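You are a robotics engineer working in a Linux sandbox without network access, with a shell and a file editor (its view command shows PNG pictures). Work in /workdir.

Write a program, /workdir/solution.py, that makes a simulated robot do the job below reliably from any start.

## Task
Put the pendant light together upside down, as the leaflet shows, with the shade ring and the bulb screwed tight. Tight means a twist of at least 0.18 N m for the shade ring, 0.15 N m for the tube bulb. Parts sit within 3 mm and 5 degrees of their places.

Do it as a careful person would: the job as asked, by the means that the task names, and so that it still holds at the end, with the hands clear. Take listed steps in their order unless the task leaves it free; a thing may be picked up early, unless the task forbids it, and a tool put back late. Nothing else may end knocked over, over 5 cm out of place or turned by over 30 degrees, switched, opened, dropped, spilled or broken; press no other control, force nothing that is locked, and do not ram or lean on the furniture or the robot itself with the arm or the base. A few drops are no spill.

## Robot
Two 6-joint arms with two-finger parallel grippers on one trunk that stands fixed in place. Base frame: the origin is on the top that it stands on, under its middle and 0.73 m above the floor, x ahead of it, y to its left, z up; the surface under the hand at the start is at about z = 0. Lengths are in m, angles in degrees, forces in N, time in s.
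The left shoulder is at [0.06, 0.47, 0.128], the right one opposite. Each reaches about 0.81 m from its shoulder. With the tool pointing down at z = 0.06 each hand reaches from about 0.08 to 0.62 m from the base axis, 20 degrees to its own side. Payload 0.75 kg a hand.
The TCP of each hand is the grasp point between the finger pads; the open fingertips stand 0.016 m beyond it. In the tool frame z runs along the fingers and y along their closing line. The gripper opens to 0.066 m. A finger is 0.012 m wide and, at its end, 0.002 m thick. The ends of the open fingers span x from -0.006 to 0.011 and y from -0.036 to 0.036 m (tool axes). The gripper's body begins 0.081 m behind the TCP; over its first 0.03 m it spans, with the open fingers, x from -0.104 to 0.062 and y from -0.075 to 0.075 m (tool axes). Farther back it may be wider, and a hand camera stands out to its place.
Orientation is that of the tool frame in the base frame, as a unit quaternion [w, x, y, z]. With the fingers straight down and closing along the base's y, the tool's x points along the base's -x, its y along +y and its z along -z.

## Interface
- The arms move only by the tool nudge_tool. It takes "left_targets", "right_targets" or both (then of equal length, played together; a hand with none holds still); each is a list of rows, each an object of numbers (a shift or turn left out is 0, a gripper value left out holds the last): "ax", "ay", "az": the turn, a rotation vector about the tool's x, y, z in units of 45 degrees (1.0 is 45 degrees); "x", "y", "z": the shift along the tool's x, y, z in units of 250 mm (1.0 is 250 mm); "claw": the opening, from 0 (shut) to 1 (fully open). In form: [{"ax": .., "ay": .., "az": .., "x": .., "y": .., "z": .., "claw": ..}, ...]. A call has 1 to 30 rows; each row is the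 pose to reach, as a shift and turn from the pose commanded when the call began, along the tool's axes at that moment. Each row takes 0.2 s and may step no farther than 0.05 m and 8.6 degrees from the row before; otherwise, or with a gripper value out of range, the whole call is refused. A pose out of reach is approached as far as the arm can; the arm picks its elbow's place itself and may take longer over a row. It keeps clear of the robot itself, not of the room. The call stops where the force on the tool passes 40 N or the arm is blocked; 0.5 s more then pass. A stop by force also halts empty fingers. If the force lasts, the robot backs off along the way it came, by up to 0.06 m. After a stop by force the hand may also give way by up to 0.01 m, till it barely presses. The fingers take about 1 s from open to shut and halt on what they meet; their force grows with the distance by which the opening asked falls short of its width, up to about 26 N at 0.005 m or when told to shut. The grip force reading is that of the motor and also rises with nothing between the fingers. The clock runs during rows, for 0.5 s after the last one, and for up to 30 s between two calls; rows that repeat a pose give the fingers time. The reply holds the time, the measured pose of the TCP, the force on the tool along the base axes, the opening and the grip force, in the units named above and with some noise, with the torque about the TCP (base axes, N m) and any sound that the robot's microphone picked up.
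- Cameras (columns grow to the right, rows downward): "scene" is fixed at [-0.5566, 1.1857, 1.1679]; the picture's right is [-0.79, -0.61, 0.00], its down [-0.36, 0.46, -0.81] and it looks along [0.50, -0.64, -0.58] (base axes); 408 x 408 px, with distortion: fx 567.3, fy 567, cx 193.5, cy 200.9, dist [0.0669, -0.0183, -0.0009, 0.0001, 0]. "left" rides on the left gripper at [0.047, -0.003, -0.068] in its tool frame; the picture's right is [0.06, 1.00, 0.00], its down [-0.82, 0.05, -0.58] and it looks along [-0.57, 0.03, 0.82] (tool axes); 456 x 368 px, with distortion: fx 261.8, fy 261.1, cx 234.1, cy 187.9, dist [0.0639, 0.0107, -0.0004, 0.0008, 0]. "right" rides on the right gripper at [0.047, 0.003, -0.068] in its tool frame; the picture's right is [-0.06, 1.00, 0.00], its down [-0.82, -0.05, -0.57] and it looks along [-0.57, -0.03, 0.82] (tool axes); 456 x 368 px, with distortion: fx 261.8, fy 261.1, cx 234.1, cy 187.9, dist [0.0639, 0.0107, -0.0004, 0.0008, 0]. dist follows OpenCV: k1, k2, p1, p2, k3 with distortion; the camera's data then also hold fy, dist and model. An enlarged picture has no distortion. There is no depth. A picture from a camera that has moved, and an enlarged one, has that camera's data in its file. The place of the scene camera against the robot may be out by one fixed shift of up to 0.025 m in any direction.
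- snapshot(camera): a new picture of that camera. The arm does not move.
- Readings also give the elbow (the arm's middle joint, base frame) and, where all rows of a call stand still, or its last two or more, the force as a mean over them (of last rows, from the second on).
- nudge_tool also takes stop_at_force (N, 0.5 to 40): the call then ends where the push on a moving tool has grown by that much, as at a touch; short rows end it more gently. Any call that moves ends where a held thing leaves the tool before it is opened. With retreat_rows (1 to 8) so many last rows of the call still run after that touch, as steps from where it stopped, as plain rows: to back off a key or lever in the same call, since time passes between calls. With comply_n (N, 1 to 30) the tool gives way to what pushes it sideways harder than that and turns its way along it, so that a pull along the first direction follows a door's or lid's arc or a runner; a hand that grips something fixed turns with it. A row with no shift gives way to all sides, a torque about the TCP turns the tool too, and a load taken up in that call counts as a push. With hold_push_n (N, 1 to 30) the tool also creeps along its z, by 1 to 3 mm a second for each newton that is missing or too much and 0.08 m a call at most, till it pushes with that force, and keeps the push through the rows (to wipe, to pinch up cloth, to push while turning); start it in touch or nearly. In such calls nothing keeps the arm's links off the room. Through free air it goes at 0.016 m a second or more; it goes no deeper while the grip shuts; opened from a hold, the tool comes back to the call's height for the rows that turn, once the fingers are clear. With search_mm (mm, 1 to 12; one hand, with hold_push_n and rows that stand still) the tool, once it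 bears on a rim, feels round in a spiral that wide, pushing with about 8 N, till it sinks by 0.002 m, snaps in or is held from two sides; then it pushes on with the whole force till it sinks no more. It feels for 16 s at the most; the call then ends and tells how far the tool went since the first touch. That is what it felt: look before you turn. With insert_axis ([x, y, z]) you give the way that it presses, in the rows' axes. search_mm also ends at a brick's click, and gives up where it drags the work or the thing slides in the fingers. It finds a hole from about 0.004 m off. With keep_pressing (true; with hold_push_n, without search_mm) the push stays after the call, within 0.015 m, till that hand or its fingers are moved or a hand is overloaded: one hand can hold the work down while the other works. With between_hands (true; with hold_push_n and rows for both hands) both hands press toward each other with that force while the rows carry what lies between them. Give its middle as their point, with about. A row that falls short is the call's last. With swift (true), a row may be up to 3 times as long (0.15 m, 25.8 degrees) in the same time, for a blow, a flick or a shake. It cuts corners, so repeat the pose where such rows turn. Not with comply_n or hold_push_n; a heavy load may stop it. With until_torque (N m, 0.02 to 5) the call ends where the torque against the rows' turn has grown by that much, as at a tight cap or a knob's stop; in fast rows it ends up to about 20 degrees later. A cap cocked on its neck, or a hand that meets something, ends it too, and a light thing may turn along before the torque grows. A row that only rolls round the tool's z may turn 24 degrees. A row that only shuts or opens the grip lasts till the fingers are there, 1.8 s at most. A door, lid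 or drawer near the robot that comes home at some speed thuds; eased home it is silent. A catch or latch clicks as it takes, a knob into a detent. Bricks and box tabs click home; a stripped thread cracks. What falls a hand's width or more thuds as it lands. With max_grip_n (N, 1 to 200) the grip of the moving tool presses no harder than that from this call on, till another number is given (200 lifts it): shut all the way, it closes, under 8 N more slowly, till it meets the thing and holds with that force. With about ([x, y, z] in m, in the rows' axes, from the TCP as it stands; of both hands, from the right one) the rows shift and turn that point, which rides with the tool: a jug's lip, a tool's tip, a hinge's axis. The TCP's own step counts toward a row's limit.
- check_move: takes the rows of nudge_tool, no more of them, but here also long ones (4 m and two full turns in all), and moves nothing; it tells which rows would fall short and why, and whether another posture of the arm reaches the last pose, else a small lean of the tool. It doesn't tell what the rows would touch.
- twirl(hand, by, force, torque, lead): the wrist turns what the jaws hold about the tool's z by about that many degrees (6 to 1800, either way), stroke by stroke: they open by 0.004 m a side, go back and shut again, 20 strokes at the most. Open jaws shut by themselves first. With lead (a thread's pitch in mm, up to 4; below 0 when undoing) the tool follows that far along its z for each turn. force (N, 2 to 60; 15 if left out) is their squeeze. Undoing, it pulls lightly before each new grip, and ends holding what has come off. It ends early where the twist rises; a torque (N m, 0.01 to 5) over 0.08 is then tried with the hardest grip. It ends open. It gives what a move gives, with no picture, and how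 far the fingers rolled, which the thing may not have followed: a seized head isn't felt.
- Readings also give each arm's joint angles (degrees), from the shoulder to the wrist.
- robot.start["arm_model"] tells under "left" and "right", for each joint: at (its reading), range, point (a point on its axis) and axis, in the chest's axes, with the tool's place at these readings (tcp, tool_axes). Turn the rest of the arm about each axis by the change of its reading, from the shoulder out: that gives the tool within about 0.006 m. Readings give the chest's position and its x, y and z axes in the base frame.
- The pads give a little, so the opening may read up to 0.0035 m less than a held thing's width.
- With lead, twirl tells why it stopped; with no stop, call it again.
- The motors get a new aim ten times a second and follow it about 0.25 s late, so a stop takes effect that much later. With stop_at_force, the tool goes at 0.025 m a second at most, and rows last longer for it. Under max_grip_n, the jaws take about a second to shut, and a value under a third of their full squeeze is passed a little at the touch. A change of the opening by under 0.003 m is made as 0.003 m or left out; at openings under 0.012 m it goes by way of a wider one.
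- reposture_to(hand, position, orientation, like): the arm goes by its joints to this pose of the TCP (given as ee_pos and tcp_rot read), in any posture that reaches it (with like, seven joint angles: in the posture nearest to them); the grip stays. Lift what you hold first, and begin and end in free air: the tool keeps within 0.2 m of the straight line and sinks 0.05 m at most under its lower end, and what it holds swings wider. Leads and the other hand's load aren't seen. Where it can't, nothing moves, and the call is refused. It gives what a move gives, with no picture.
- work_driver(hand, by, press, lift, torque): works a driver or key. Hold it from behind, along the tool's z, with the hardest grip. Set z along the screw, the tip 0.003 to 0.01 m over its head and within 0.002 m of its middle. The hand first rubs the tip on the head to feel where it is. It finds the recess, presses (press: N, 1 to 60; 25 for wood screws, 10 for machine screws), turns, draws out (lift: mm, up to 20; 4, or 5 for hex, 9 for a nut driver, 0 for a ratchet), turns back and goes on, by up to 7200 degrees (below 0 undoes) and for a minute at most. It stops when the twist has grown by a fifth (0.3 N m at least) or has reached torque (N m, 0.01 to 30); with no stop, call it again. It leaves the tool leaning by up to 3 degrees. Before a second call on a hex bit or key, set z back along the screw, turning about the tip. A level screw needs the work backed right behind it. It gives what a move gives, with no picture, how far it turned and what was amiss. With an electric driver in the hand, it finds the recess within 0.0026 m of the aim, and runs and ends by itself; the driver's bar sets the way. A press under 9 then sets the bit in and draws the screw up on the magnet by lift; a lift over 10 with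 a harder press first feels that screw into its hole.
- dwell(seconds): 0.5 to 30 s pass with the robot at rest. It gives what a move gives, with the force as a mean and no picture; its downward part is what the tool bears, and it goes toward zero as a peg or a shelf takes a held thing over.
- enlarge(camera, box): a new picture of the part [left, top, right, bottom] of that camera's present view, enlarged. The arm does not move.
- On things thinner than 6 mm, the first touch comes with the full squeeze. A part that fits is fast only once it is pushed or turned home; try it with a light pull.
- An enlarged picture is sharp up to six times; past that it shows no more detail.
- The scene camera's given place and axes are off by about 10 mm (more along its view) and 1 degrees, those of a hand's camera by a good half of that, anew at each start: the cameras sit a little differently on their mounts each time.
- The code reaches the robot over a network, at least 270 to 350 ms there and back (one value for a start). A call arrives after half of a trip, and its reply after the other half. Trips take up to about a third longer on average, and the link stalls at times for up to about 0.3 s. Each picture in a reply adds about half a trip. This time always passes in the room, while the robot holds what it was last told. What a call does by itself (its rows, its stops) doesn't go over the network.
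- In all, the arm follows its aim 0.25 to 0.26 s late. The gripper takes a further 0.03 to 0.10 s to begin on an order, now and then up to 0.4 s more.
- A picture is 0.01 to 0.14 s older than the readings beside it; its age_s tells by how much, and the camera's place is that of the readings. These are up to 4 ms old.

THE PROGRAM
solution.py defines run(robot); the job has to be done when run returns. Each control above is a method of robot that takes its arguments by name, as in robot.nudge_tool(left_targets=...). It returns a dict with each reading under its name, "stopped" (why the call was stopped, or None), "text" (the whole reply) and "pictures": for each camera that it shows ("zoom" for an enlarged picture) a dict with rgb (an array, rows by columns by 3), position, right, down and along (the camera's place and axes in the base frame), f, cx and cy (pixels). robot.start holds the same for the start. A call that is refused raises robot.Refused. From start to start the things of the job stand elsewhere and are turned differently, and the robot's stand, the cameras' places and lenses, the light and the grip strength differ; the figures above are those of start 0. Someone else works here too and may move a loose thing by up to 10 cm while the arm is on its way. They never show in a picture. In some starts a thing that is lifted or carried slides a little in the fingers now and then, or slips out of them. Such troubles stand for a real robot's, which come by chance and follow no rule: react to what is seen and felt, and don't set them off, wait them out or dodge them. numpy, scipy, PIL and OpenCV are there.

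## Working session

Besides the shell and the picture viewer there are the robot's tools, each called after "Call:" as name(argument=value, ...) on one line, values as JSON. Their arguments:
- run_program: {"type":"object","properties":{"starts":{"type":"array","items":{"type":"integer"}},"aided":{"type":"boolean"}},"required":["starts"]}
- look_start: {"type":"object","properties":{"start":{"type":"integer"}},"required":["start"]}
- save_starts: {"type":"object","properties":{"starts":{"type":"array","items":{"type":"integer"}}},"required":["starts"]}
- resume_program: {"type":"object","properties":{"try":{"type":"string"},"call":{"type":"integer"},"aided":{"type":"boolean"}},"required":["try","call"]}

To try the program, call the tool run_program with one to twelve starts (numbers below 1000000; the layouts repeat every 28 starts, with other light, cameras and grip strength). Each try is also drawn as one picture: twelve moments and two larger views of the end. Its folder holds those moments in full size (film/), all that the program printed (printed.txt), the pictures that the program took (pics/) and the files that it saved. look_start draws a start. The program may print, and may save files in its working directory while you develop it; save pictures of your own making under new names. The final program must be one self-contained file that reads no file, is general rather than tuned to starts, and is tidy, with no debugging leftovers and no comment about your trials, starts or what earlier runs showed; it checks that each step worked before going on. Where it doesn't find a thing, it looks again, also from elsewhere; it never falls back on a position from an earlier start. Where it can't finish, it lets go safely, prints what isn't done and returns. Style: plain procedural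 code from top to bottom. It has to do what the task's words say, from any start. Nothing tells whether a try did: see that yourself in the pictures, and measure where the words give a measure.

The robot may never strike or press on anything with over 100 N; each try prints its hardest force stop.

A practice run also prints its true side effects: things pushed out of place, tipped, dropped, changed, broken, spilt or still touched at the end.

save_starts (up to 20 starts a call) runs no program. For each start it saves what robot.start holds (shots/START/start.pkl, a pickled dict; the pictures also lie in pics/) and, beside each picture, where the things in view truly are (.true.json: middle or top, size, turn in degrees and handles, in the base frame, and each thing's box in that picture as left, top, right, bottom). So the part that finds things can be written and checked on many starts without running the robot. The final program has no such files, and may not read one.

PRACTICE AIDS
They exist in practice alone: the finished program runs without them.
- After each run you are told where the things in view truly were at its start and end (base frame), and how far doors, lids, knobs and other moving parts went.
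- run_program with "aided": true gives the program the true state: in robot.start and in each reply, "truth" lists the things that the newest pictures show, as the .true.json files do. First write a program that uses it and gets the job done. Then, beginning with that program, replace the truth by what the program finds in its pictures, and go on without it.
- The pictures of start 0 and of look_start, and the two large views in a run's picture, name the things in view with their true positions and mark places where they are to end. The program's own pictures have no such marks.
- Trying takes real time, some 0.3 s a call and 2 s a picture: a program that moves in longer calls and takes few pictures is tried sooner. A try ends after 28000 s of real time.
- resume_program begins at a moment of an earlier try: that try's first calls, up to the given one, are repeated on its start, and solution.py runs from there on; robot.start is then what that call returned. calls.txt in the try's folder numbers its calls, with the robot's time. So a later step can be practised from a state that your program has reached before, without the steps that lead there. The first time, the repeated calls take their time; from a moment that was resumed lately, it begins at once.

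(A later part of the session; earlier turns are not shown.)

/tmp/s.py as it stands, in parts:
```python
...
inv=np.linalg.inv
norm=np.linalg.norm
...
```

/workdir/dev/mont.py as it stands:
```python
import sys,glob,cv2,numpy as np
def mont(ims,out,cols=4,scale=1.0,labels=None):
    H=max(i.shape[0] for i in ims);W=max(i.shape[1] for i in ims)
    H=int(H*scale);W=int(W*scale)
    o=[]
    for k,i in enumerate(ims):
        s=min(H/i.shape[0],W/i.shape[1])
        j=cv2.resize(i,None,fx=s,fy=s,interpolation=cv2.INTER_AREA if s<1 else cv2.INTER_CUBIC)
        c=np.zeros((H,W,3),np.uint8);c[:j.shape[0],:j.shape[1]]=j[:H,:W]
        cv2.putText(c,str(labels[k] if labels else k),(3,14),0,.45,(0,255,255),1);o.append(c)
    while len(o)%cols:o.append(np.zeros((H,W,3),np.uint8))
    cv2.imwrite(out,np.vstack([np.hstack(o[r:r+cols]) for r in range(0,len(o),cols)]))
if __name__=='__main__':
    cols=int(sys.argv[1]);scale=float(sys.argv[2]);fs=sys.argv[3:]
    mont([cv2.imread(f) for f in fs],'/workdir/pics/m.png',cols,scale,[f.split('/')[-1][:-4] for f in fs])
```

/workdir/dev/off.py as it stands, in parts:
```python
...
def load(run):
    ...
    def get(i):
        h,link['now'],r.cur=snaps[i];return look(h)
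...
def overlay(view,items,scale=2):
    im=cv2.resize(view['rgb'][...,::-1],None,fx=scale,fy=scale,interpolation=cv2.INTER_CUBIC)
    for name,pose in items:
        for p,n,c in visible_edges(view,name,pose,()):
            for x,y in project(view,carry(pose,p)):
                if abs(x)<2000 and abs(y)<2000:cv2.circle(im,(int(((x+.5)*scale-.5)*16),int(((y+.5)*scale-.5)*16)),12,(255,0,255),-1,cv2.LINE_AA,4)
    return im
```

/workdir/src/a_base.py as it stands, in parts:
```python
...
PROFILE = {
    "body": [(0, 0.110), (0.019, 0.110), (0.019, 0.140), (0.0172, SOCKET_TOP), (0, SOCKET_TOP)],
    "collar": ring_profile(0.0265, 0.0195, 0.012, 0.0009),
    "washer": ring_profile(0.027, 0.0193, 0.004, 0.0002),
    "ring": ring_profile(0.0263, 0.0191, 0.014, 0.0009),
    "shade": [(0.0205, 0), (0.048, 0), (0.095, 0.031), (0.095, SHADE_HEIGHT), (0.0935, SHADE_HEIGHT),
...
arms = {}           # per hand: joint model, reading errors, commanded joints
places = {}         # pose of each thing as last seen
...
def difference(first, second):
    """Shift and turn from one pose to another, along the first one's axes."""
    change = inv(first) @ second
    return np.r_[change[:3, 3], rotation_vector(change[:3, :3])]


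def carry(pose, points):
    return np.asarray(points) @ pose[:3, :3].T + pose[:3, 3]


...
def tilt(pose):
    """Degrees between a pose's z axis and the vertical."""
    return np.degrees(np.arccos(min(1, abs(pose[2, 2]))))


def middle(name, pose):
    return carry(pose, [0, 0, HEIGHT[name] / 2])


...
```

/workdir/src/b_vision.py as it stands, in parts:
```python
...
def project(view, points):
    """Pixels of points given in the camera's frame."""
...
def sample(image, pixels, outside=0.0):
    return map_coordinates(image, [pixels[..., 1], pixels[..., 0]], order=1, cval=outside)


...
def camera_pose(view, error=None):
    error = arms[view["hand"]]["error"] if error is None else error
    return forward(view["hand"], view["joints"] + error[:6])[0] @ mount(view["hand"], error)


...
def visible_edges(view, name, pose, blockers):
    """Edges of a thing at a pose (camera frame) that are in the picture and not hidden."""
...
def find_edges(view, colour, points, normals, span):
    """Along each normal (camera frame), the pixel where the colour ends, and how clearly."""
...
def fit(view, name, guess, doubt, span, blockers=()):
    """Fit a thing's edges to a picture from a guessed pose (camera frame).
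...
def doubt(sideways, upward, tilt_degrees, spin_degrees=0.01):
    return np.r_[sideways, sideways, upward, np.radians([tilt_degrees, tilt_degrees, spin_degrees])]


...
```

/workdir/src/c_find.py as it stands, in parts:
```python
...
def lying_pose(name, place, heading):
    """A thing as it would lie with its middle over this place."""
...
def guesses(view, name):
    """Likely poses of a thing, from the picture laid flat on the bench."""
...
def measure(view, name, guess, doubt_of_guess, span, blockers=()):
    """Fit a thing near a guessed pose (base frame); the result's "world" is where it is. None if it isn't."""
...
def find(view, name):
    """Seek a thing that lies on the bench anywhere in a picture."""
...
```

View /workdir/start0/pics/000_scene.png

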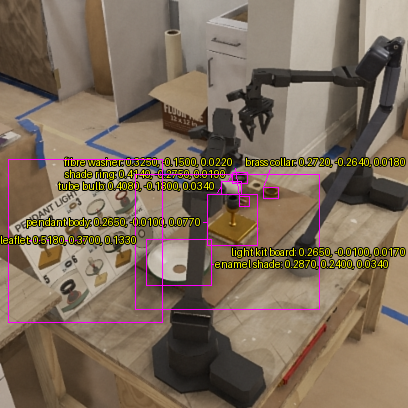

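View /workdir/pics/plan.png

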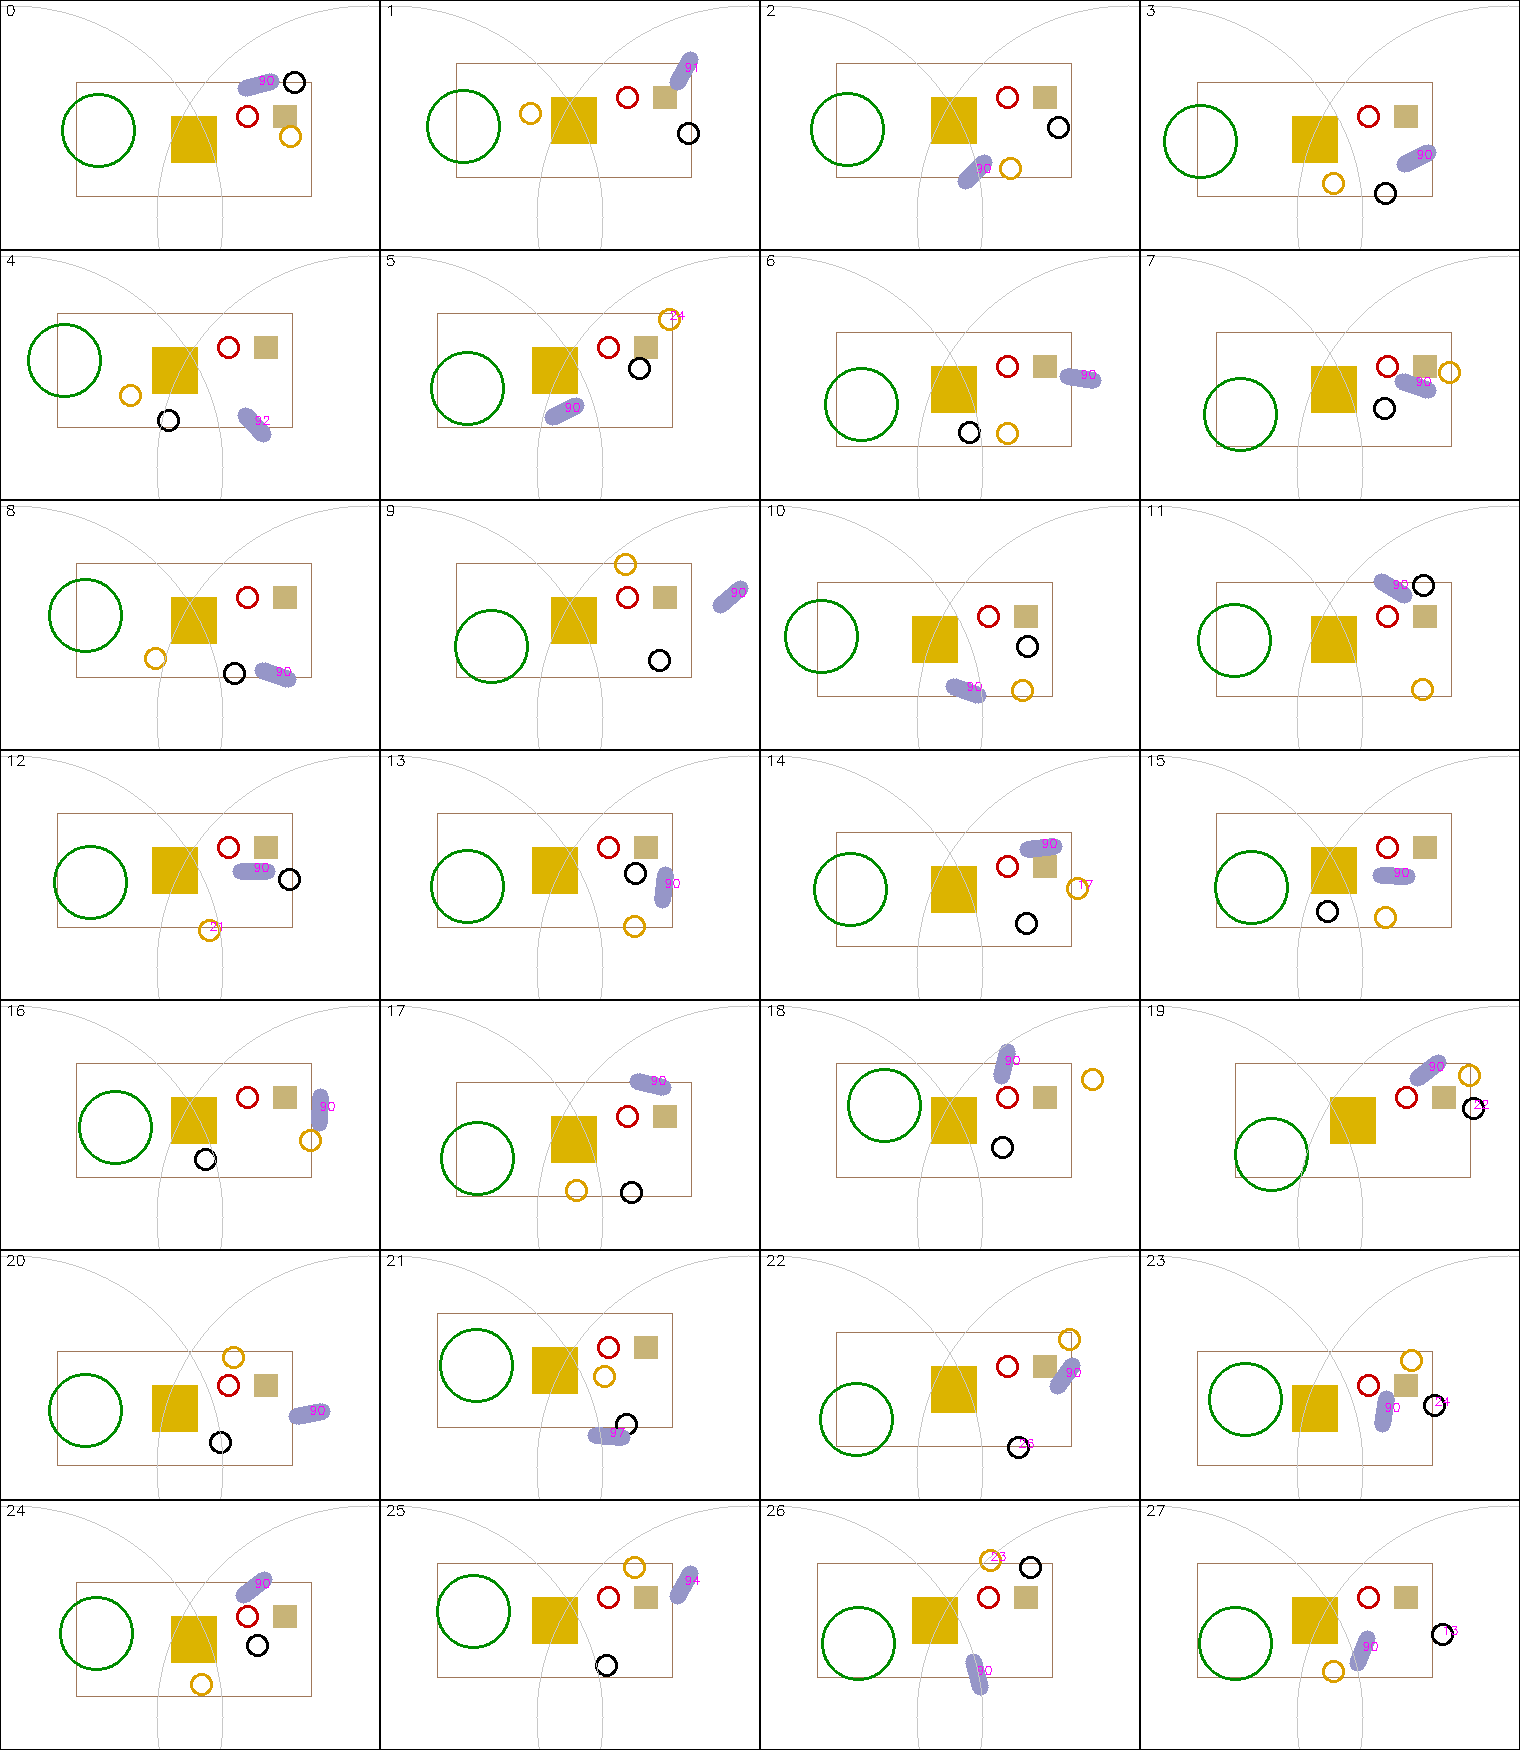

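```bash
cd /workdir && ls runs shots; ls runs/023_start0/pics 2>/dev/null; python3 - <<'E'
import json,glob
f=sorted(glob.glob('shots/0/pics/*scene.true.json'))[0]
print(json.dumps(json.load(open(f)))[:3500])
E
```

```text
runs:
003_start6
004_start6
005_start0
005_start2
006_start2
007_start2
008_start2
009_start2
010_start0
011_start0
012_start0
013_start0
014_start0
015_start0
016_start0
017_start0
018_start0
019_start0
020_start0
021_start0
022_start0
023_start1
023_start12
023_start14
023_start15
023_start16
023_start19
023_start21
023_start23
023_start26
023_start5
023_start6
023_start9

shots:
0
1
10
11
12
13
14
15
16
17
18
19
2
20
21
22
23
24
25
26
27
3
4
5
6
7
8
9
{"time_s": 0.0, "things": [{"name": "brass collar", "centre": [0.272, -0.264, 0.018], "size": [0.053, 0.053, 0.012], "yaw": 95.0, "tilt": 0, "foot_top_z": [0.012, 0.024], "box": [263, 187, 278, 198]}, {"name": "enamel shade", "centre": [0.287, 0.24, 0.034], "size": [0.19, 0.19, 0.043], "yaw": 14.0, "tilt": 0, "foot_top_z": [0.012, 0.055], "box": [146, 239, 211, 285]}, {"name": "fibre washer", "centre": [0.325, -0.15, 0.022], "size": [0.054, 0.054, 0.004], "yaw": -90.0, "tilt": 0, "foot_top_z": [0.02, 0.024], "box": [239, 196, 249, 206]}, {"name": "shade ring", "centre": [0.414, -0.275, 0.019], "size": [0.053, 0.053, 0.014], "yaw": 67.0, "tilt": 0, "foot_top_z": [0.012, 0.026], "box": [232, 172, 247, 183]}, {"name": "tube bulb", "centre": [0.408, -0.18, 0.034], "size": [0.043, 0.043, 0.11], "yaw": 105.0, "tilt": 90, "foot_top_z": [0.012, 0.055], "box": [221, 181, 241, 194]}, {"name": "pendant body", "centre": [0.265, -0.01, 0.077], "size": [0.12, 0.12, 0.13], "yaw": -90.0, "tilt": 0, "foot_top_z": [0.012, 0.142], "box": [207, 194, 257, 245]}, {"name": "light kit board", "centre": [0.265, -0.01, 0.017],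 "size": [0.62, 0.3, 0.034], "yaw": -90.0, "tilt": 0, "foot_top_z": [0.0, 0.034], "box": [135, 174, 319, 309]}, {"name": "leaflet", "centre": [0.518, 0.37, 0.133], "size": [0.42, 0.193, 0.265], "yaw": -90.0, "tilt": 0, "foot_top_z": [0.0, 0.265], "box": [8, 159, 162, 322]}]}
```

```bash
cd /workdir && cat > dev/t3.py <<'E'
exec(open('/workdir/dev/off.py').read())
import os
for run in sorted(glob.glob('/workdir/runs/023*'))[int(sys.argv[1]):int(sys.argv[2])]:
    run=run.split('/')[-1];get,n,tr=load(run);t0=time.time()
    if not os.path.exists('/workdir/runs/%s/cal.pkl'%run):print(run,'no cal');continue
    a,p,s=pickle.load(open('/workdir/runs/%s/cal.pkl'%run,'rb'));arms.update(a);places.update(p)
    off=np.r_[places['body'][:2,3]-tr['body']['centre'][:2],0]
    V=[get(i) for i in range(n)]
    print(run)
    for name in('collar','ring','washer','bulb'):
        s=''
        for i,v in enumerate(V):
            if v['opening']<.05:continue
            c=np.array(tr[name]['centre'])+off;px=project(v,carry(inv(camera_pose(v)),[c]))[0]
            vis=sample(v['free'],px[None])[0]>.9
            r=find(v,name)
            if r:
                e=(middle(name,r['world'])-c)*1000
                s+=' %d:[%.0f %.0f %.0f t%.0f s%d]'%(i,*e,tilt(r['world']),r['share']*100) if norm(e[:2])<20 else ' %d:WRONG%d/%d'%(i,r['share']*100,r['count'])
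            elif vis:s+=' %d:miss'%i
        print('  ',name,tr[name]['tilt'],s)
    print('  ',round(time.time()-t0))
E
ls runs/023*/cal.pkl; python3 dev/t3.py 0 6
```

```text
runs/023_start1/cal.pkl
runs/023_start12/cal.pkl
runs/023_start14/cal.pkl
runs/023_start15/cal.pkl
023_start1
   collar 0  0:WRONG60/39 2:miss 3:miss 4:[-0 1 0 t1 s82] 7:[-3 2 1 t1 s79] 9:[-1 -0 0 t5 s94] 10:[-1 0 0 t12 s100] 11:[-3 1 2 t1 s76]
   ring 0  0:[3 -5 6 t1 s85] 2:miss 5:[4 -3 7 t2 s86] 9:[4 8 4 t1 s100] 10:[4 5 4 t1 s90]
   washer 0  0:[1 -1 2 t5 s86] 2:[2 1 -1 t5 s88] 3:[1 0 2 t6 s85] 4:[3 0 1 t1 s91] 5:[3 -1 4 t2 s83] 6:[3 -4 7 t3 s84] 7:[1 2 1 t6 s85] 9:[2 2 0 t7 s72] 10:[3 2 -0 t8 s85] 11:[2 2 1 t5 s81]
   bulb 91  2:miss 4:WRONG56/48 6:[4 -1 4 t86 s74] 9:miss 10:WRONG79/59 11:miss
   9
023_start12
   collar 21  0:[2 -1 1 t20 s72] 2:[1 -0 -2 t20 s81] 3:[-1 1 1 t20 s83] 5:[0 -1 1 t19 s78] 7:miss 8:[3 7 2 t19 s81] 10:[2 0 -2 t19 s63] 12:[2 -0 1 t21 s89]
   ring 0  0:[-0 1 4 t1 s96] 2:[0 2 1 t18 s76] 6:[1 0 3 t13 s67] 7:WRONG60/27 8:[1 8 2 t2 s77] 10:[2 6 2 t2 s89] 11:[3 3 1 t2 s80]
   washer 0  0:[-1 1 2 t8 s85] 2:[-1 -0 3 t4 s86] 3:[-0 1 1 t8 s80] 4:[1 -1 -0 t1 s84] 6:[-0 -1 1 t2 s81] 7:[1 2 -1 t3 s82] 8:[1 2 0 t6 s56] 10:[2 2 0 t8 s68] 11:[1 3 2 t7 s92] 12:[5 -2 -4 t8 s92]
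   bulb 90  0:[1 9 -3 t87 s68] 2:[1 7 -5 t83 s76] 3:[0 -0 6 t82 s97] 6:[2 2 -2 t89 s74] 7:[2 -0 -2 t77 s73] 8:WRONG58/65 10:[4 -16 -10 t87 s78] 11:[3 2 1 t89 s95]
   9
023_start14
   collar 17  0:[1 -1 1 t15 s98] 5:[3 -1 1 t12 s95] 8:WRONG66/44 10:miss 11:[0 10 6 t10 s78]
   ring 0  0:[3 -7 3 t10 s66] 2:[2 -1 3 t3 s92] 5:[3 -6 6 t1 s93] 6:WRONG90/49 8:[1 6 5 t2 s86] 10:[1 5 5 t2 s80] 11:[1 2 3 t2 s88] 12:[-1 4 6 t2 s90]
   washer 0  0:[0 -4 3 t7 s94] 2:[0 -0 1 t5 s89] 3:[-0 1 2 t7 s80] 4:[3 0 -2 t2 s76] 5:[1 -2 3 t2 s88] 7:[1 -2 3 t4 s80] 8:[-0 -2 -0 t6 s82] 10:[0 2 2 t8 s80] 11:[1 -2 -1 t3 s83]
   bulb 90  0:[3 11 -6 t83 s70] 2:[2 4 -6 t89 s76] 5:[11 10 -9 t88 s77] 7:[3 6 -6 t79 s62] 10:[1 12 -4 t81 s68] 11:WRONG81/75
   9
023_start15
   collar 0  0:[-0 -2 2 t2 s86] 2:[0 -2 2 t8 s93] 3:[-0 -0 -1 t10 s100] 5:[1 -1 0 t10 s93] 6:[1 -2 -1 t2 s80] 7:[0 4 -1 t2 s83] 9:[-0 2 0 t10 s69] 10:[-1 -0 0 t16 s75] 11:[-2 1 4 t1 s85]
   ring 0  0:[-0 -6 3 t6 s91] 2:[0 -5 4 t3 s80] 3:[1 -2 3 t3 s84] 4:[4 1 -1 t14 s71] 5:[-1 -4 3 t2 s89] 6:WRONG59/43 7:[-1 6 2 t4 s78] 9:WRONG70/35 10:[3 6 3 t13 s59] 11:WRONG64/43
   washer 0  0:[-1 -4 3 t8 s80] 2:[0 -1 1 t4 s90] 3:[1 0 -3 t10 s86] 4:[3 -1 -1 t2 s84] 6:[2 -0 -2 t4 s82] 7:[0 1 0 t5 s67] 9:[1 0 0 t7 s56] 10:[-1 2 2 t8 s79] 11:[-0 0 2 t6 s86]
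   bulb 90  0:[-0 -4 2 t89 s87] 2:[-0 -5 6 t86 s84] 3:[0 4 5 t63 s73] 5:[-2 -1 3 t86 s82] 6:[-0 -3 4 t81 s74] 7:WRONG58/55 9:WRONG78/92 10:[0 -9 -1 t82 s78]
   8
023_start16 no cal
023_start19 no cal
```

```bash
cd /workdir && (python3 dev/t1.py 12 > /tmp/t1.txt 2>&1; grep -A0 023_ /tmp/t1.txt); python3 dev/mont.py 4 1.0 runs/023_start15/pics/*right.png runs/023_start15/pics/*left.png; ls runs/023_start15/pics/*.png
```

```text
023_start1 10  F1 | b69 F1 | b62 s98 | b80 s100 | b80 s100 | b94 | | F1 | b75 s100 F1 | b90 | b91 s100 | b87 | b94
--
023_start12 11  F1 | b88 s90 F1 | b96 s91 | b90 s94 | b79 s100 | b95 | s100 | | b100 F1 | b95 s100 F1 | b98 | b90 s100 | b91 | b86
--
023_start14 10  F1 | b87 s85 F1 | b87 s81 | b77 s99 | b84 s100 | b95 | | b89 s65 | F1 | b77 s100 F1 | | b89 s100 | b100 | b95
--
023_start15 10  F1 | b93 s79 F1 | b95 s86 | b81 s99 | b86 s97 | b92 | b100 s100 | b97 F1 | b86 s96 F1 | b91 | b89 s100 | b76 | b95
--
023_start16 10  F1 | b90 s87 F1 | b94 s82 | b93 s91 | b77 s99 | b91 | | b92 s100 | F1 | b96 s97 F1 | b94 s66 | b80 s100 | b86 | b92
--
023_start19 10  F1 | b89 s99 F1 | b83 s98 | b89 s100 | b85 s100 | b94 | | | F1 | b86 s93 F1 | b83 | b90 s97 | b100 s99 | b98
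--
023_start21 12  F1 | b100 s73 F1 | b97 s76 | b95 s74 | b82 s97 | b98 | b85 s74 | b100 s77 | s89 F1 | b93 s100 F1 | b96 | b90 s99 | b96 | b91
--
023_start23 11  F1 | b98 s89 F1 | b100 s88 | b94 s93 | b83 s96 | b78 s100 | | | b88 s65 F1 | b87 s99 F1 | b84 | b67 s99 | b73 | b92
--
023_start26 11  F1 | b96 s84 F1 | b96 s79 | b91 s93 | b74 s100 | b95 | | | b92 s100 F1 | b87 s100 F1 | b94 | b91 s100 | b87 | b91
--
023_start5 9  F1 | b96 s88 F1 | b96 | b79 s96 | b79 s100 | b95 | | F1 | b81 s100 F1 | b85 s98 | b87 s100 | b88 | b97
--
023_start6 11  F1 | b88 s85 F1 | b91 s82 | b72 s100 | b83 s100 | b95 | b100 s99 | s100 | F1 | b85 s100 F1 | b91 s100 | b95 s98 | b98 | b98
--
023_start9 11  F1 | b88 s66 F1 | b80 s59 | b63 s100 | b91 s100 | b94 | | b90 s100 | F1 | b98 s100 F1 | b97 | b88 s100 | b95 | b92
runs/023_start15/pics/000_left.png
runs/023_start15/pics/000_right.png
runs/023_start15/pics/000_scene.png
runs/023_start15/pics/005_right.png
runs/023_start15/pics/007_right.png
runs/023_start15/pics/011_right.png
runs/023_start15/pics/013_right.png
runs/023_start15/pics/016_right.png
runs/023_start15/pics/018_right.png
runs/023_start15/pics/020_right.png
runs/023_start15/pics/024_left.png
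runs/023_start15/pics/026_left.png
runs/023_start15/pics/030_left.png
runs/023_start15/pics/032_left.png
runs/023_start15/pics/035_left.png
```

View /workdir/pics/m.png

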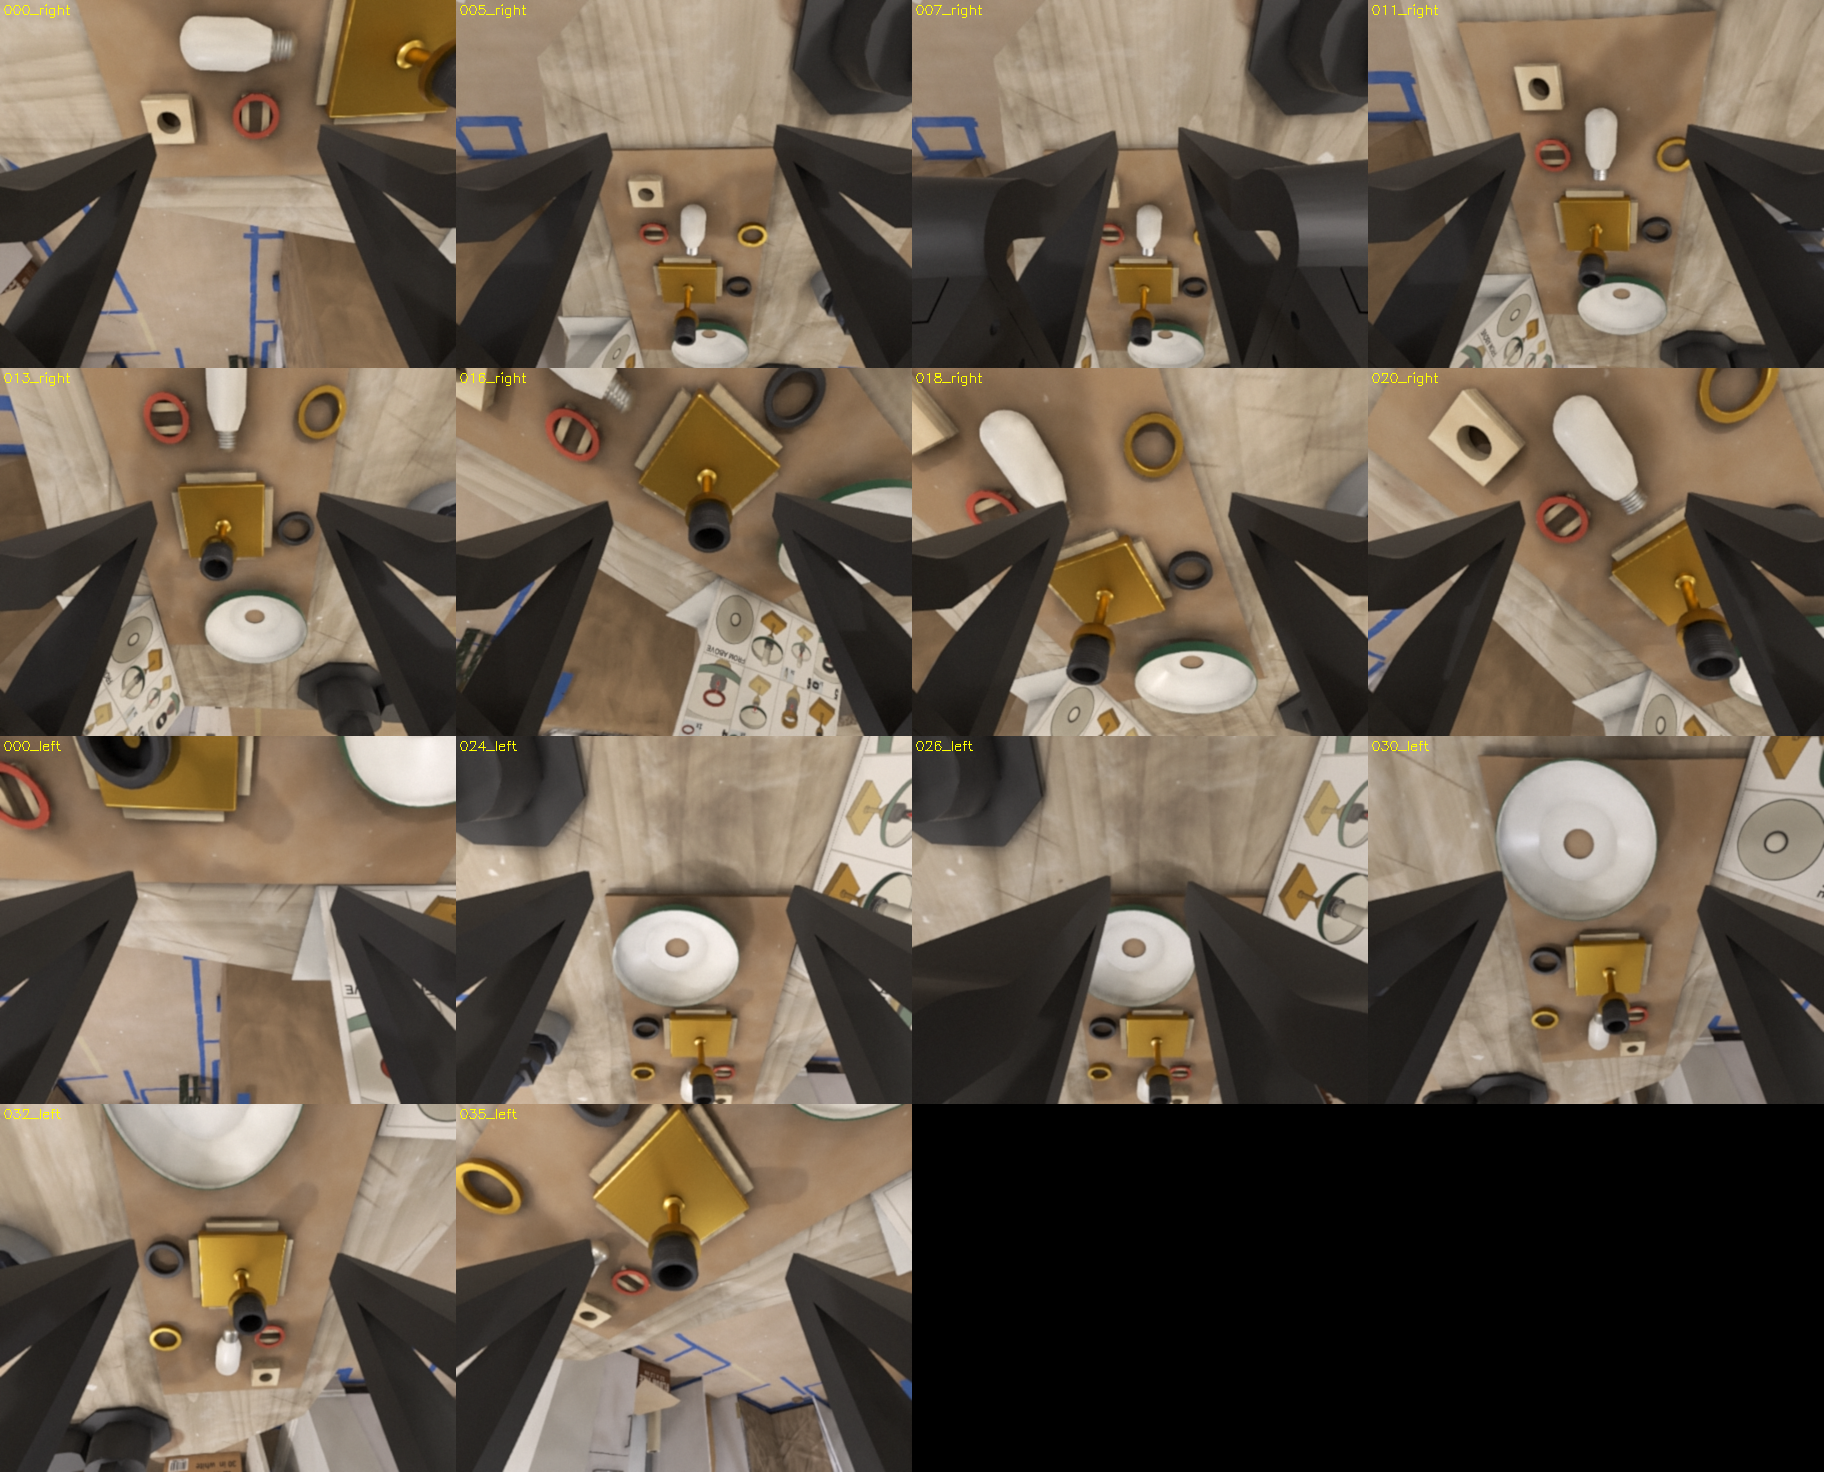

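```bash
cd /workdir && cat dev/servo.py dev/exp9.py dev/exp10.py | head -220
```

```text
BAND=np.radians([.3,.6,.3,.12,.2,.3])
def drive(h,dq,claw=None,stride=.03,**k):
    "move the joints by dq from where they are, past their friction"
    a=ARM[h];q=joints(h);sag=a.setdefault('sag',SAG.copy())
    moving=abs(dq)>1e-9
    aim=np.where(moving,q+dq+sag+BAND*np.sign(dq),a['aim'])
    r=play(h,line(h,aim,stride),claw,**k)
    q1=joints(h);went=(q1-q)*np.sign(dq)>np.radians([.08,.25,.3,.2,.35,.3])
    if not r['stopped']:
        sag[went]+=np.where(abs(dq)>.02,1,.6)[went]*(aim-q1-BAND*np.sign(dq)-sag)[went]
    a['lag']=sag.copy()
    return r
def move(h,T,claw=None,stride=.03,**k):
    q,ok=posture(h,T)
    assert ok,('UNREACHABLE',T[:3,3])
    dq=q-joints(h);dq[abs(dq)<np.radians([.08,.15,.15,.15,.15,.3])]=0
    return drive(h,dq,claw,stride,**k)
def fine(h,P,held=np.zeros(3),tol=.0006,n=6,verbose=False):
    a=ARM[h]
    for i in range(n):
        F,Jm=forward(h,joints(h)+a['off'],True);arm=F[:3,:3]@held;e=(P-F[:3,3]-arm)[:2]
        if verbose:print('    fine',e*1000)
        if norm(e)<tol:return i
        Jp=(Jm[:3]+np.cross(Jm[3:].T,arm).T)[:2]
        dq=np.zeros(6);dq[3:5]=np.linalg.solve(Jp[:,3:5],e)
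        dq[abs(dq)*norm(Jp,axis=0)<.00035]=0
        lag=a['aim']-joints(h)-a['sag']
        play(h,line(h,a['aim']+dq+(lag*dq<0)*np.sign(dq)*BAND*.5))
    return n
def ckpt(tag):
    pickle.dump(ARM,open('/workdir/dev/ck_%s.pkl'%tag,'wb'));print('CKPT',tag,'call',len(LOG)-1+S.get('base',0))
def resume(robot,tag):
    S['robot']=robot;S['now']=robot.start;LOG.append(('start',{},dict(robot.start)));ARM.update(pickle.load(open('/workdir/dev/ck_%s.pkl'%tag,'rb')))
    return cen('pendant body')
def heldoff(h,n): return ap(inv(tool(h)),cen(n))
def take(h,n,R,z,x=.0035,claw=1,at=None):
    c=(cen(n) if at is None else at)-R[:,0]*x
    move(h,frame(R,[c[0],c[1],.21]),claw=claw);move(h,frame(R,[c[0],c[1],z+.06]));move(h,frame(R,[c[0],c[1],z+.025]),stride=.015);fine(h,c,tol=.001);move(h,frame(R,[c[0],c[1],z]),stride=.01)
    if abs(tool(h)[2,3]-z)>.0015:move(h,frame(R,[c[0],c[1],z]),stride=.01)
    fine(h,c,tol=.001)
    grip(h,0,max_grip_n=200);rep(h,'grip',n)
    move(h,frame(R,[c[0],c[1],z+.02]),stride=.006)
    r=move(h,frame(R,[c[0],c[1],.215]),stride=.02);rep(h,'up',n)
    assert not r['stopped'] and cen(n)[2]>.1
def fit(h,n,R,b,touch,seat,dz=.004):
    P=np.r_[b[:2],touch];d=heldoff(h,n)
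    move(h,frame(R,np.r_[(P-R@d)[:2],tool(h)[2,3]]));ds=[]
    for up in(.022,.014,.007):
        ds.append(heldoff(h,n));d=np.mean(ds,0)
        move(h,frame(R,P-R@d+[0,0,up]),stride=.01)
    for i in range(2):
        ds.append(heldoff(h,n));d=np.mean(ds,0);fine(h,P,d)
    rep(h,'over',n);print(' held',d*1000);snap(h)
    for i in range(int((touch-seat+.012)/dz)):
        play(h,[shifted(forward(h,ARM[h]['aim']),[0,0,-dz])]);rep(h,' low',n)
        if cen(n)[2]<seat+.0015 or S['now'][h+'_ft_force'][2]>7:break
def free(h,n,claw=1,z=.215):
    grip(h,claw);rep(h,'open',n);T=tool(h);T[2,3]=z;move(h,T,stride=.015);rep(h,'left',n)
def rep(h,tag,*names):
    r=S['now'];print(tag,'tcp',np.round(tool(h)[:3,3]*1000,1),'F',r[h+'_ft_force'],'w',r[h+'_grip_width'],*[(truth(n)['centre'],truth(n)['tilt'],truth(n)['yaw']) for n in names])
def roll(h,deg,lead=0,rate=20,claw=None,**k):
    n=int(np.ceil(abs(deg)/rate));C=forward(h,ARM[h]['aim'])
    return play(h,[C@step([0,0,lead*deg/360*i/n,0,0,np.radians(deg*i/n)]) for i in range(1,n+1)],claw,**k)
def run(robot):
    b=resume(robot,'collar');S['base']=34
    try:
        h='right';n='fibre washer'
        take(h,n,down(0),.035);move(h,frame(down(40),[.2,-.33,.24]))
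        h='left';n='enamel shade';c=cen(n);u=np.array([.06,.47,0])-b;u[2]=0;u/=norm(u)
        R=down(np.degrees(np.arctan2(u[1],u[0]))-90)
        take(h,n,R,.060,claw=.4,at=c+u*.094);fit(h,n,R,b,.142+.0215,.124+.0215);free(h,n,.4,.22)
        move('left',frame(down(-30),[0.25,0.37,0.24]));ckpt('shade')
        h='right';n='fibre washer'
        fit(h,n,down(60),b,.144,.132);free(h,n);ckpt('washer')
        n='shade ring'
        take(h,n,down(90),.031);ckpt('ringheld');fit(h,n,down(60),b,.149,.146);snap(h);ckpt('ringon')
    finally: save()
def run(robot):
    b=resume(robot,'bulbin');S['base']=191;h='right';n='tube bulb'
    def show(tag):
        r=S['now'];rep(h,tag+' %.0f q6 %.0f Tz %.2f'%(r['t'],r[h+'_joint angles'][6],r[h+'_ft_torque'][2]),n)
    try:
        grip(h,1);move('left',frame(down(-30),[0.25,0.37,0.24]))
        move(h,frame(down(63+155),[b[0],b[1],.215]));move(h,frame(down(63+155),[b[0],b[1],.215]));fine(h,b);snap(h);grip(h,0);show('grip');snap(h)
        for s in range(6):
            while S['now'][h+'_joint angles'][6]<150:
                r=roll(h,min(80,160-S['now'][h+'_joint angles'][6]),.0036,rate=8,until_torque=.2);show('turn')
                if r['stopped']:
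                    ARM[h]['aim'][5]=joints(h)[5];ckpt('bulbtight')
                    for i in range(16):
                        r=roll(h,2 if i<8 else 4);print('%.1f Tz %.2f'%(np.degrees(joints(h)[5]),r[h+'_ft_torque'][2]),truth(n)['yaw'],extra(r)[1:])
                    return
            grip(h,.85);roll(h,-160-S['now'][h+'_joint angles'][6],rate=8)
            fine(h,b,tol=.0008);grip(h,0);show('grip')
    finally: save()
```

```bash
cd /workdir && cat > dev/t4.py <<'E'
exec(open('/workdir/dev/off.py').read())
ims=[]
for run,i in[('023_start15',6),('023_start12',11),('023_start12',7),('023_start21',7),('023_start16',7),('023_start26',7)]:
    get,n,tr=load(run);a,p,s=pickle.load(open('/workdir/runs/%s/cal.pkl'%run,'rb'));arms.update(a);places.update(p)
    off=np.r_[places['body'][:2,3]-tr['body']['centre'][:2],0];c=np.array(tr['bulb']['centre'])+off
    i=max(k for k in range(n) if get(k)['hand']=='right');v=get(i)
    g=lying_pose('bulb',c[:2],tr['bulb']['yaw']+90);g[2,3]+=c[2]-.029
    r=measure(v,'bulb',g,doubt(.004,.004,2),.005)
    if not r:print('none');r={'pose':inv(camera_pose(v))@g}
    else:print(r['share'],difference(g,r['world'])[:3]*1000,r['bias'])
    im=overlay(v,[('bulb',r['pose'])],4);x,y=(project(v,[middle('bulb',r['pose'])]*np.ones((1,1)))[0]*4).astype(int)
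    im=cv2.copyMakeBorder(im,400,400,400,400,cv2.BORDER_CONSTANT);ims.append(im[y+400-280:y+400+280,x+400-280:x+400+280])
cv2.imwrite('/workdir/pics/m.png',np.vstack([np.hstack(ims[:3]),np.hstack(ims[3:])]))
E
python3 dev/t4.py
```

```text
none
none
none
none
none
0.6580645161290323 [ 2.6 -4.6  1.4] 0.2604138655550614
```

View /workdir/pics/m.png

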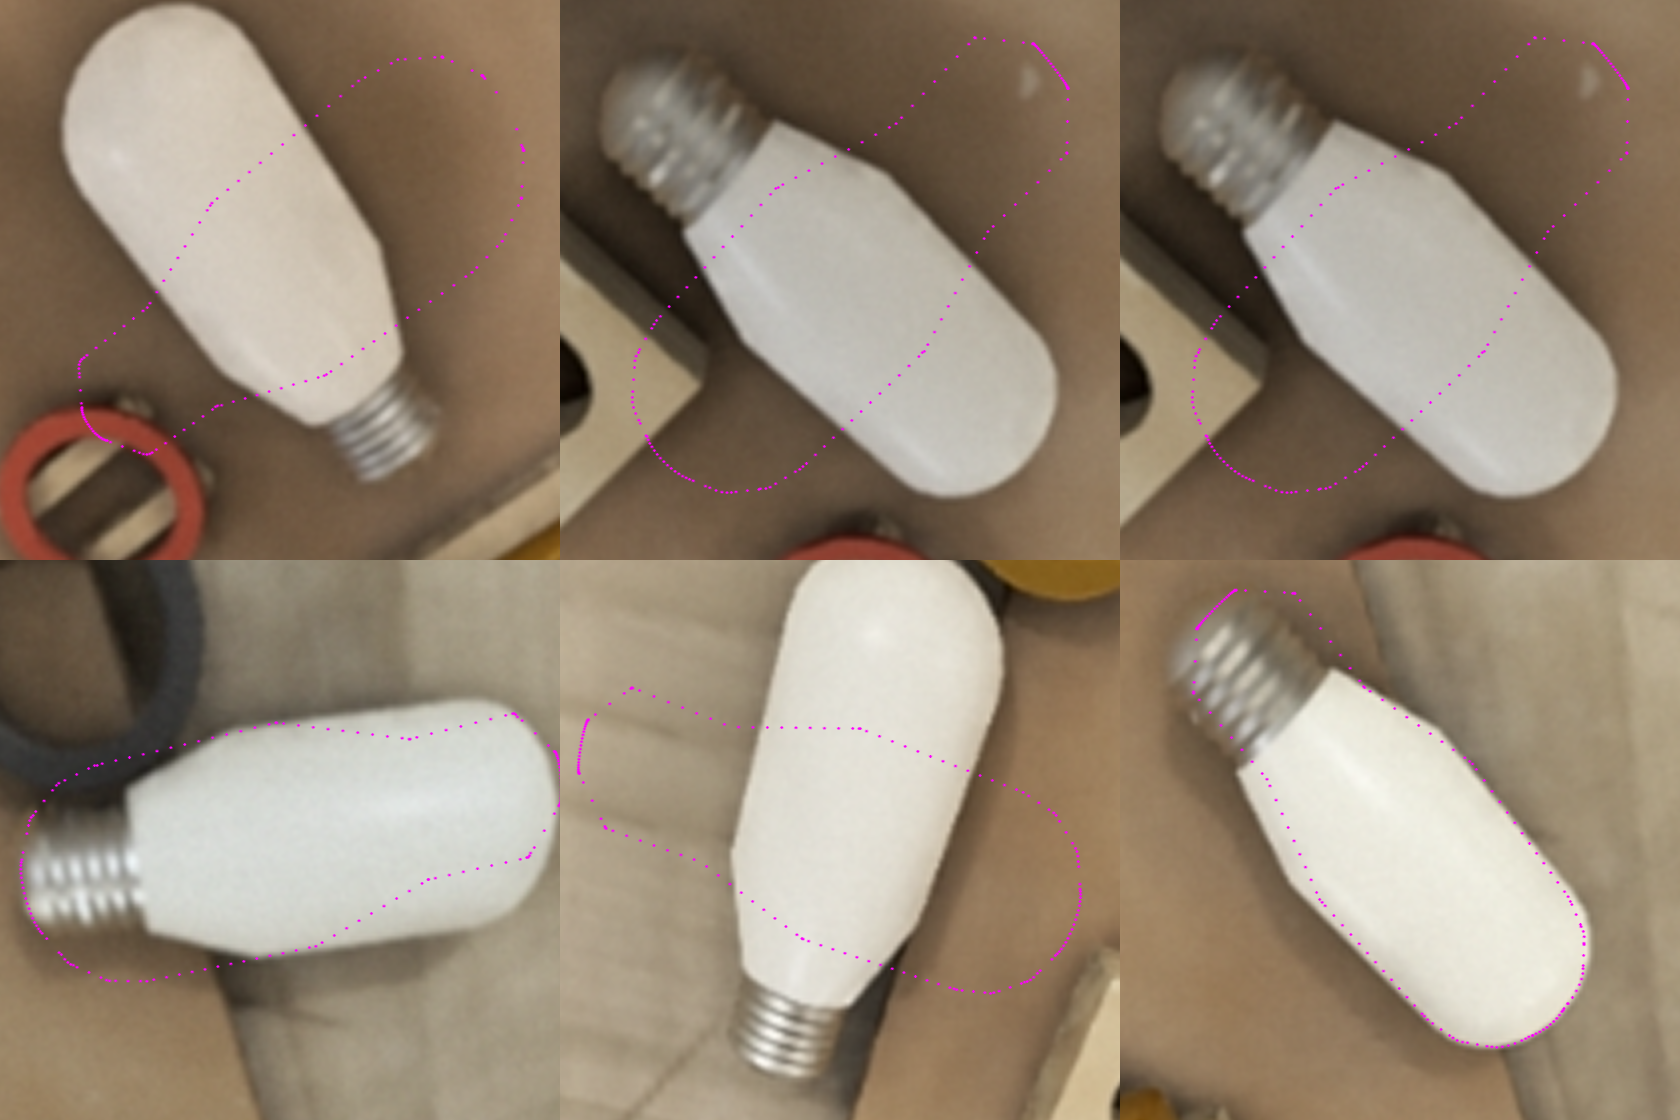

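```bash
cd /workdir && cat > dev/t5.py <<'E'
exec(open('/workdir/dev/off.py').read())
from scipy.spatial import ConvexHull
D=[]
for run in['023_start15','023_start12','023_start21','023_start16','023_start26','023_start6','023_start5','023_start23']:
    get,n,tr=load(run);a,p,s=pickle.load(open('/workdir/runs/%s/cal.pkl'%run,'rb'));arms.update(a);places.update(p)
    off=np.r_[places['body'][:2,3]-tr['body']['centre'][:2],0];c=np.array(tr['bulb']['centre'])+off
    for i in range(n):
        v=get(i)
        if v['hand']!='right' or v['opening']<.05:continue
        C=inv(camera_pose(v));q=carry(C,[c])
        if norm(q)>.29:continue
        G=[g for g in guesses(v,'bulb') if norm(middle('bulb',g)[:2]-c[:2])<.02]
        if G:g=G[0];g[:3,3]+=c-middle('bulb',g);D.append((v,C@g,C@np.r_[c,1]))
print(len(D))
def prof(x):
    rn,zn,zs,zd,R=x
    return [(0,zn),(rn,zn),(R,zs)]+[(R*np.cos(t),zd+(.11-zd)*np.sin(t)) for t in np.linspace(0,np.pi/2,7)[:-1]]+[(0,.11)]
x=np.array([.015,.026,.046,.089,.0215])
def ev(x):
    PROFILE['bulb']=prof(x);R=[fit(v,'bulb',g,doubt(.003,.003,3),.003) for v,g,c in D];return R
for it in range(2):
    PROFILE['bulb']=prof(x);D=[(v,fit(v,'bulb',g,doubt(.005,.005,8),.006)['pose'],c) for v,g,c in D]
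    A=[];B=[]
    for v,g,c in D:
        for p,nn,col in visible_edges(v,'bulb',g,()):
            P=carry(g,p);px,ac,cl=find_edges(v,col,P,nn@g[:3,:3].T,3);m=((px-project(v,P))*ac).sum(1)*P[:,2]/v['f']
            A+=list(p[cl>.8]);B+=list(m[cl>.8])
    A=np.array(A);B=np.array(B)
    for z in np.arange(.024,.112,.004):
        k=(A[:,2]>=z)&(A[:,2]<z+.004)
        if k.any():print('%.0f:%.2f'%(z*1000+2,np.median(B[k])*1000),end=' ')
    print()
R=ev(x);ims=[]
for (v,g,c),r in zip(D,R):
    m=middle('bulb',r['pose']);print('%.2f'%r['share'],(m-c[:3])*1000,'%.2f'%r['bias'],end=' | ')
    im=overlay(v,[('bulb',r['pose'])],4);x,y=(project(v,m[None])[0]*4).astype(int)
    im=cv2.copyMakeBorder(im,400,400,400,400,cv2.BORDER_CONSTANT);ims.append(im[y+400-230:y+400+230,x+400-230:x+400+230])
cv2.imwrite('/workdir/pics/m.png',np.vstack([np.hstack(ims[:4]),np.hstack(ims[4:8])]))
E
python3 dev/t5.py
```

```text
11
26:-0.00 30:-0.50 34:-0.39 38:-0.27 42:-0.19 46:-0.03 50:0.11 54:0.14 58:0.09 62:0.08 66:0.07 70:0.04 74:0.03 78:0.01 82:0.01 86:-0.01 90:0.07 94:0.42 98:0.49 102:0.31 106:-0.05 110:-0.29 
26:0.01 30:-0.48 34:-0.32 38:-0.29 42:-0.16 46:-0.02 50:0.12 54:0.16 58:0.11 62:0.10 66:0.08 70:0.05 74:0.08 78:0.03 82:0.01 86:0.01 90:0.09 94:0.45 98:0.50 102:0.34 106:-0.04 110:-0.23 
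1.00 [-0.8 -1.1 -0.1] 0.11 | 1.00 [-1.9 -0.7 -1.7] -0.10 | 0.89 [0.7 1.5 0.6] 0.13 | 0.95 [0.  1.1 0.9] 0.13 | 0.98 [ 0.  -0.2  1.4] 0.02 | 0.96 [-0.2  1.6 -3.3] -0.11 | 0.98 [-0.8  2.7 -3.1] -0.22 | 0.96 [-1.4 -2.   0.5] 0.14 | 0.92 [-0.9  1.6  2.6] 0.15 | 0.99 [-3.6  1.2  1.1] 0.08 | 0.98 [-2.3 -0.9  3.3] 0.03 | 
```

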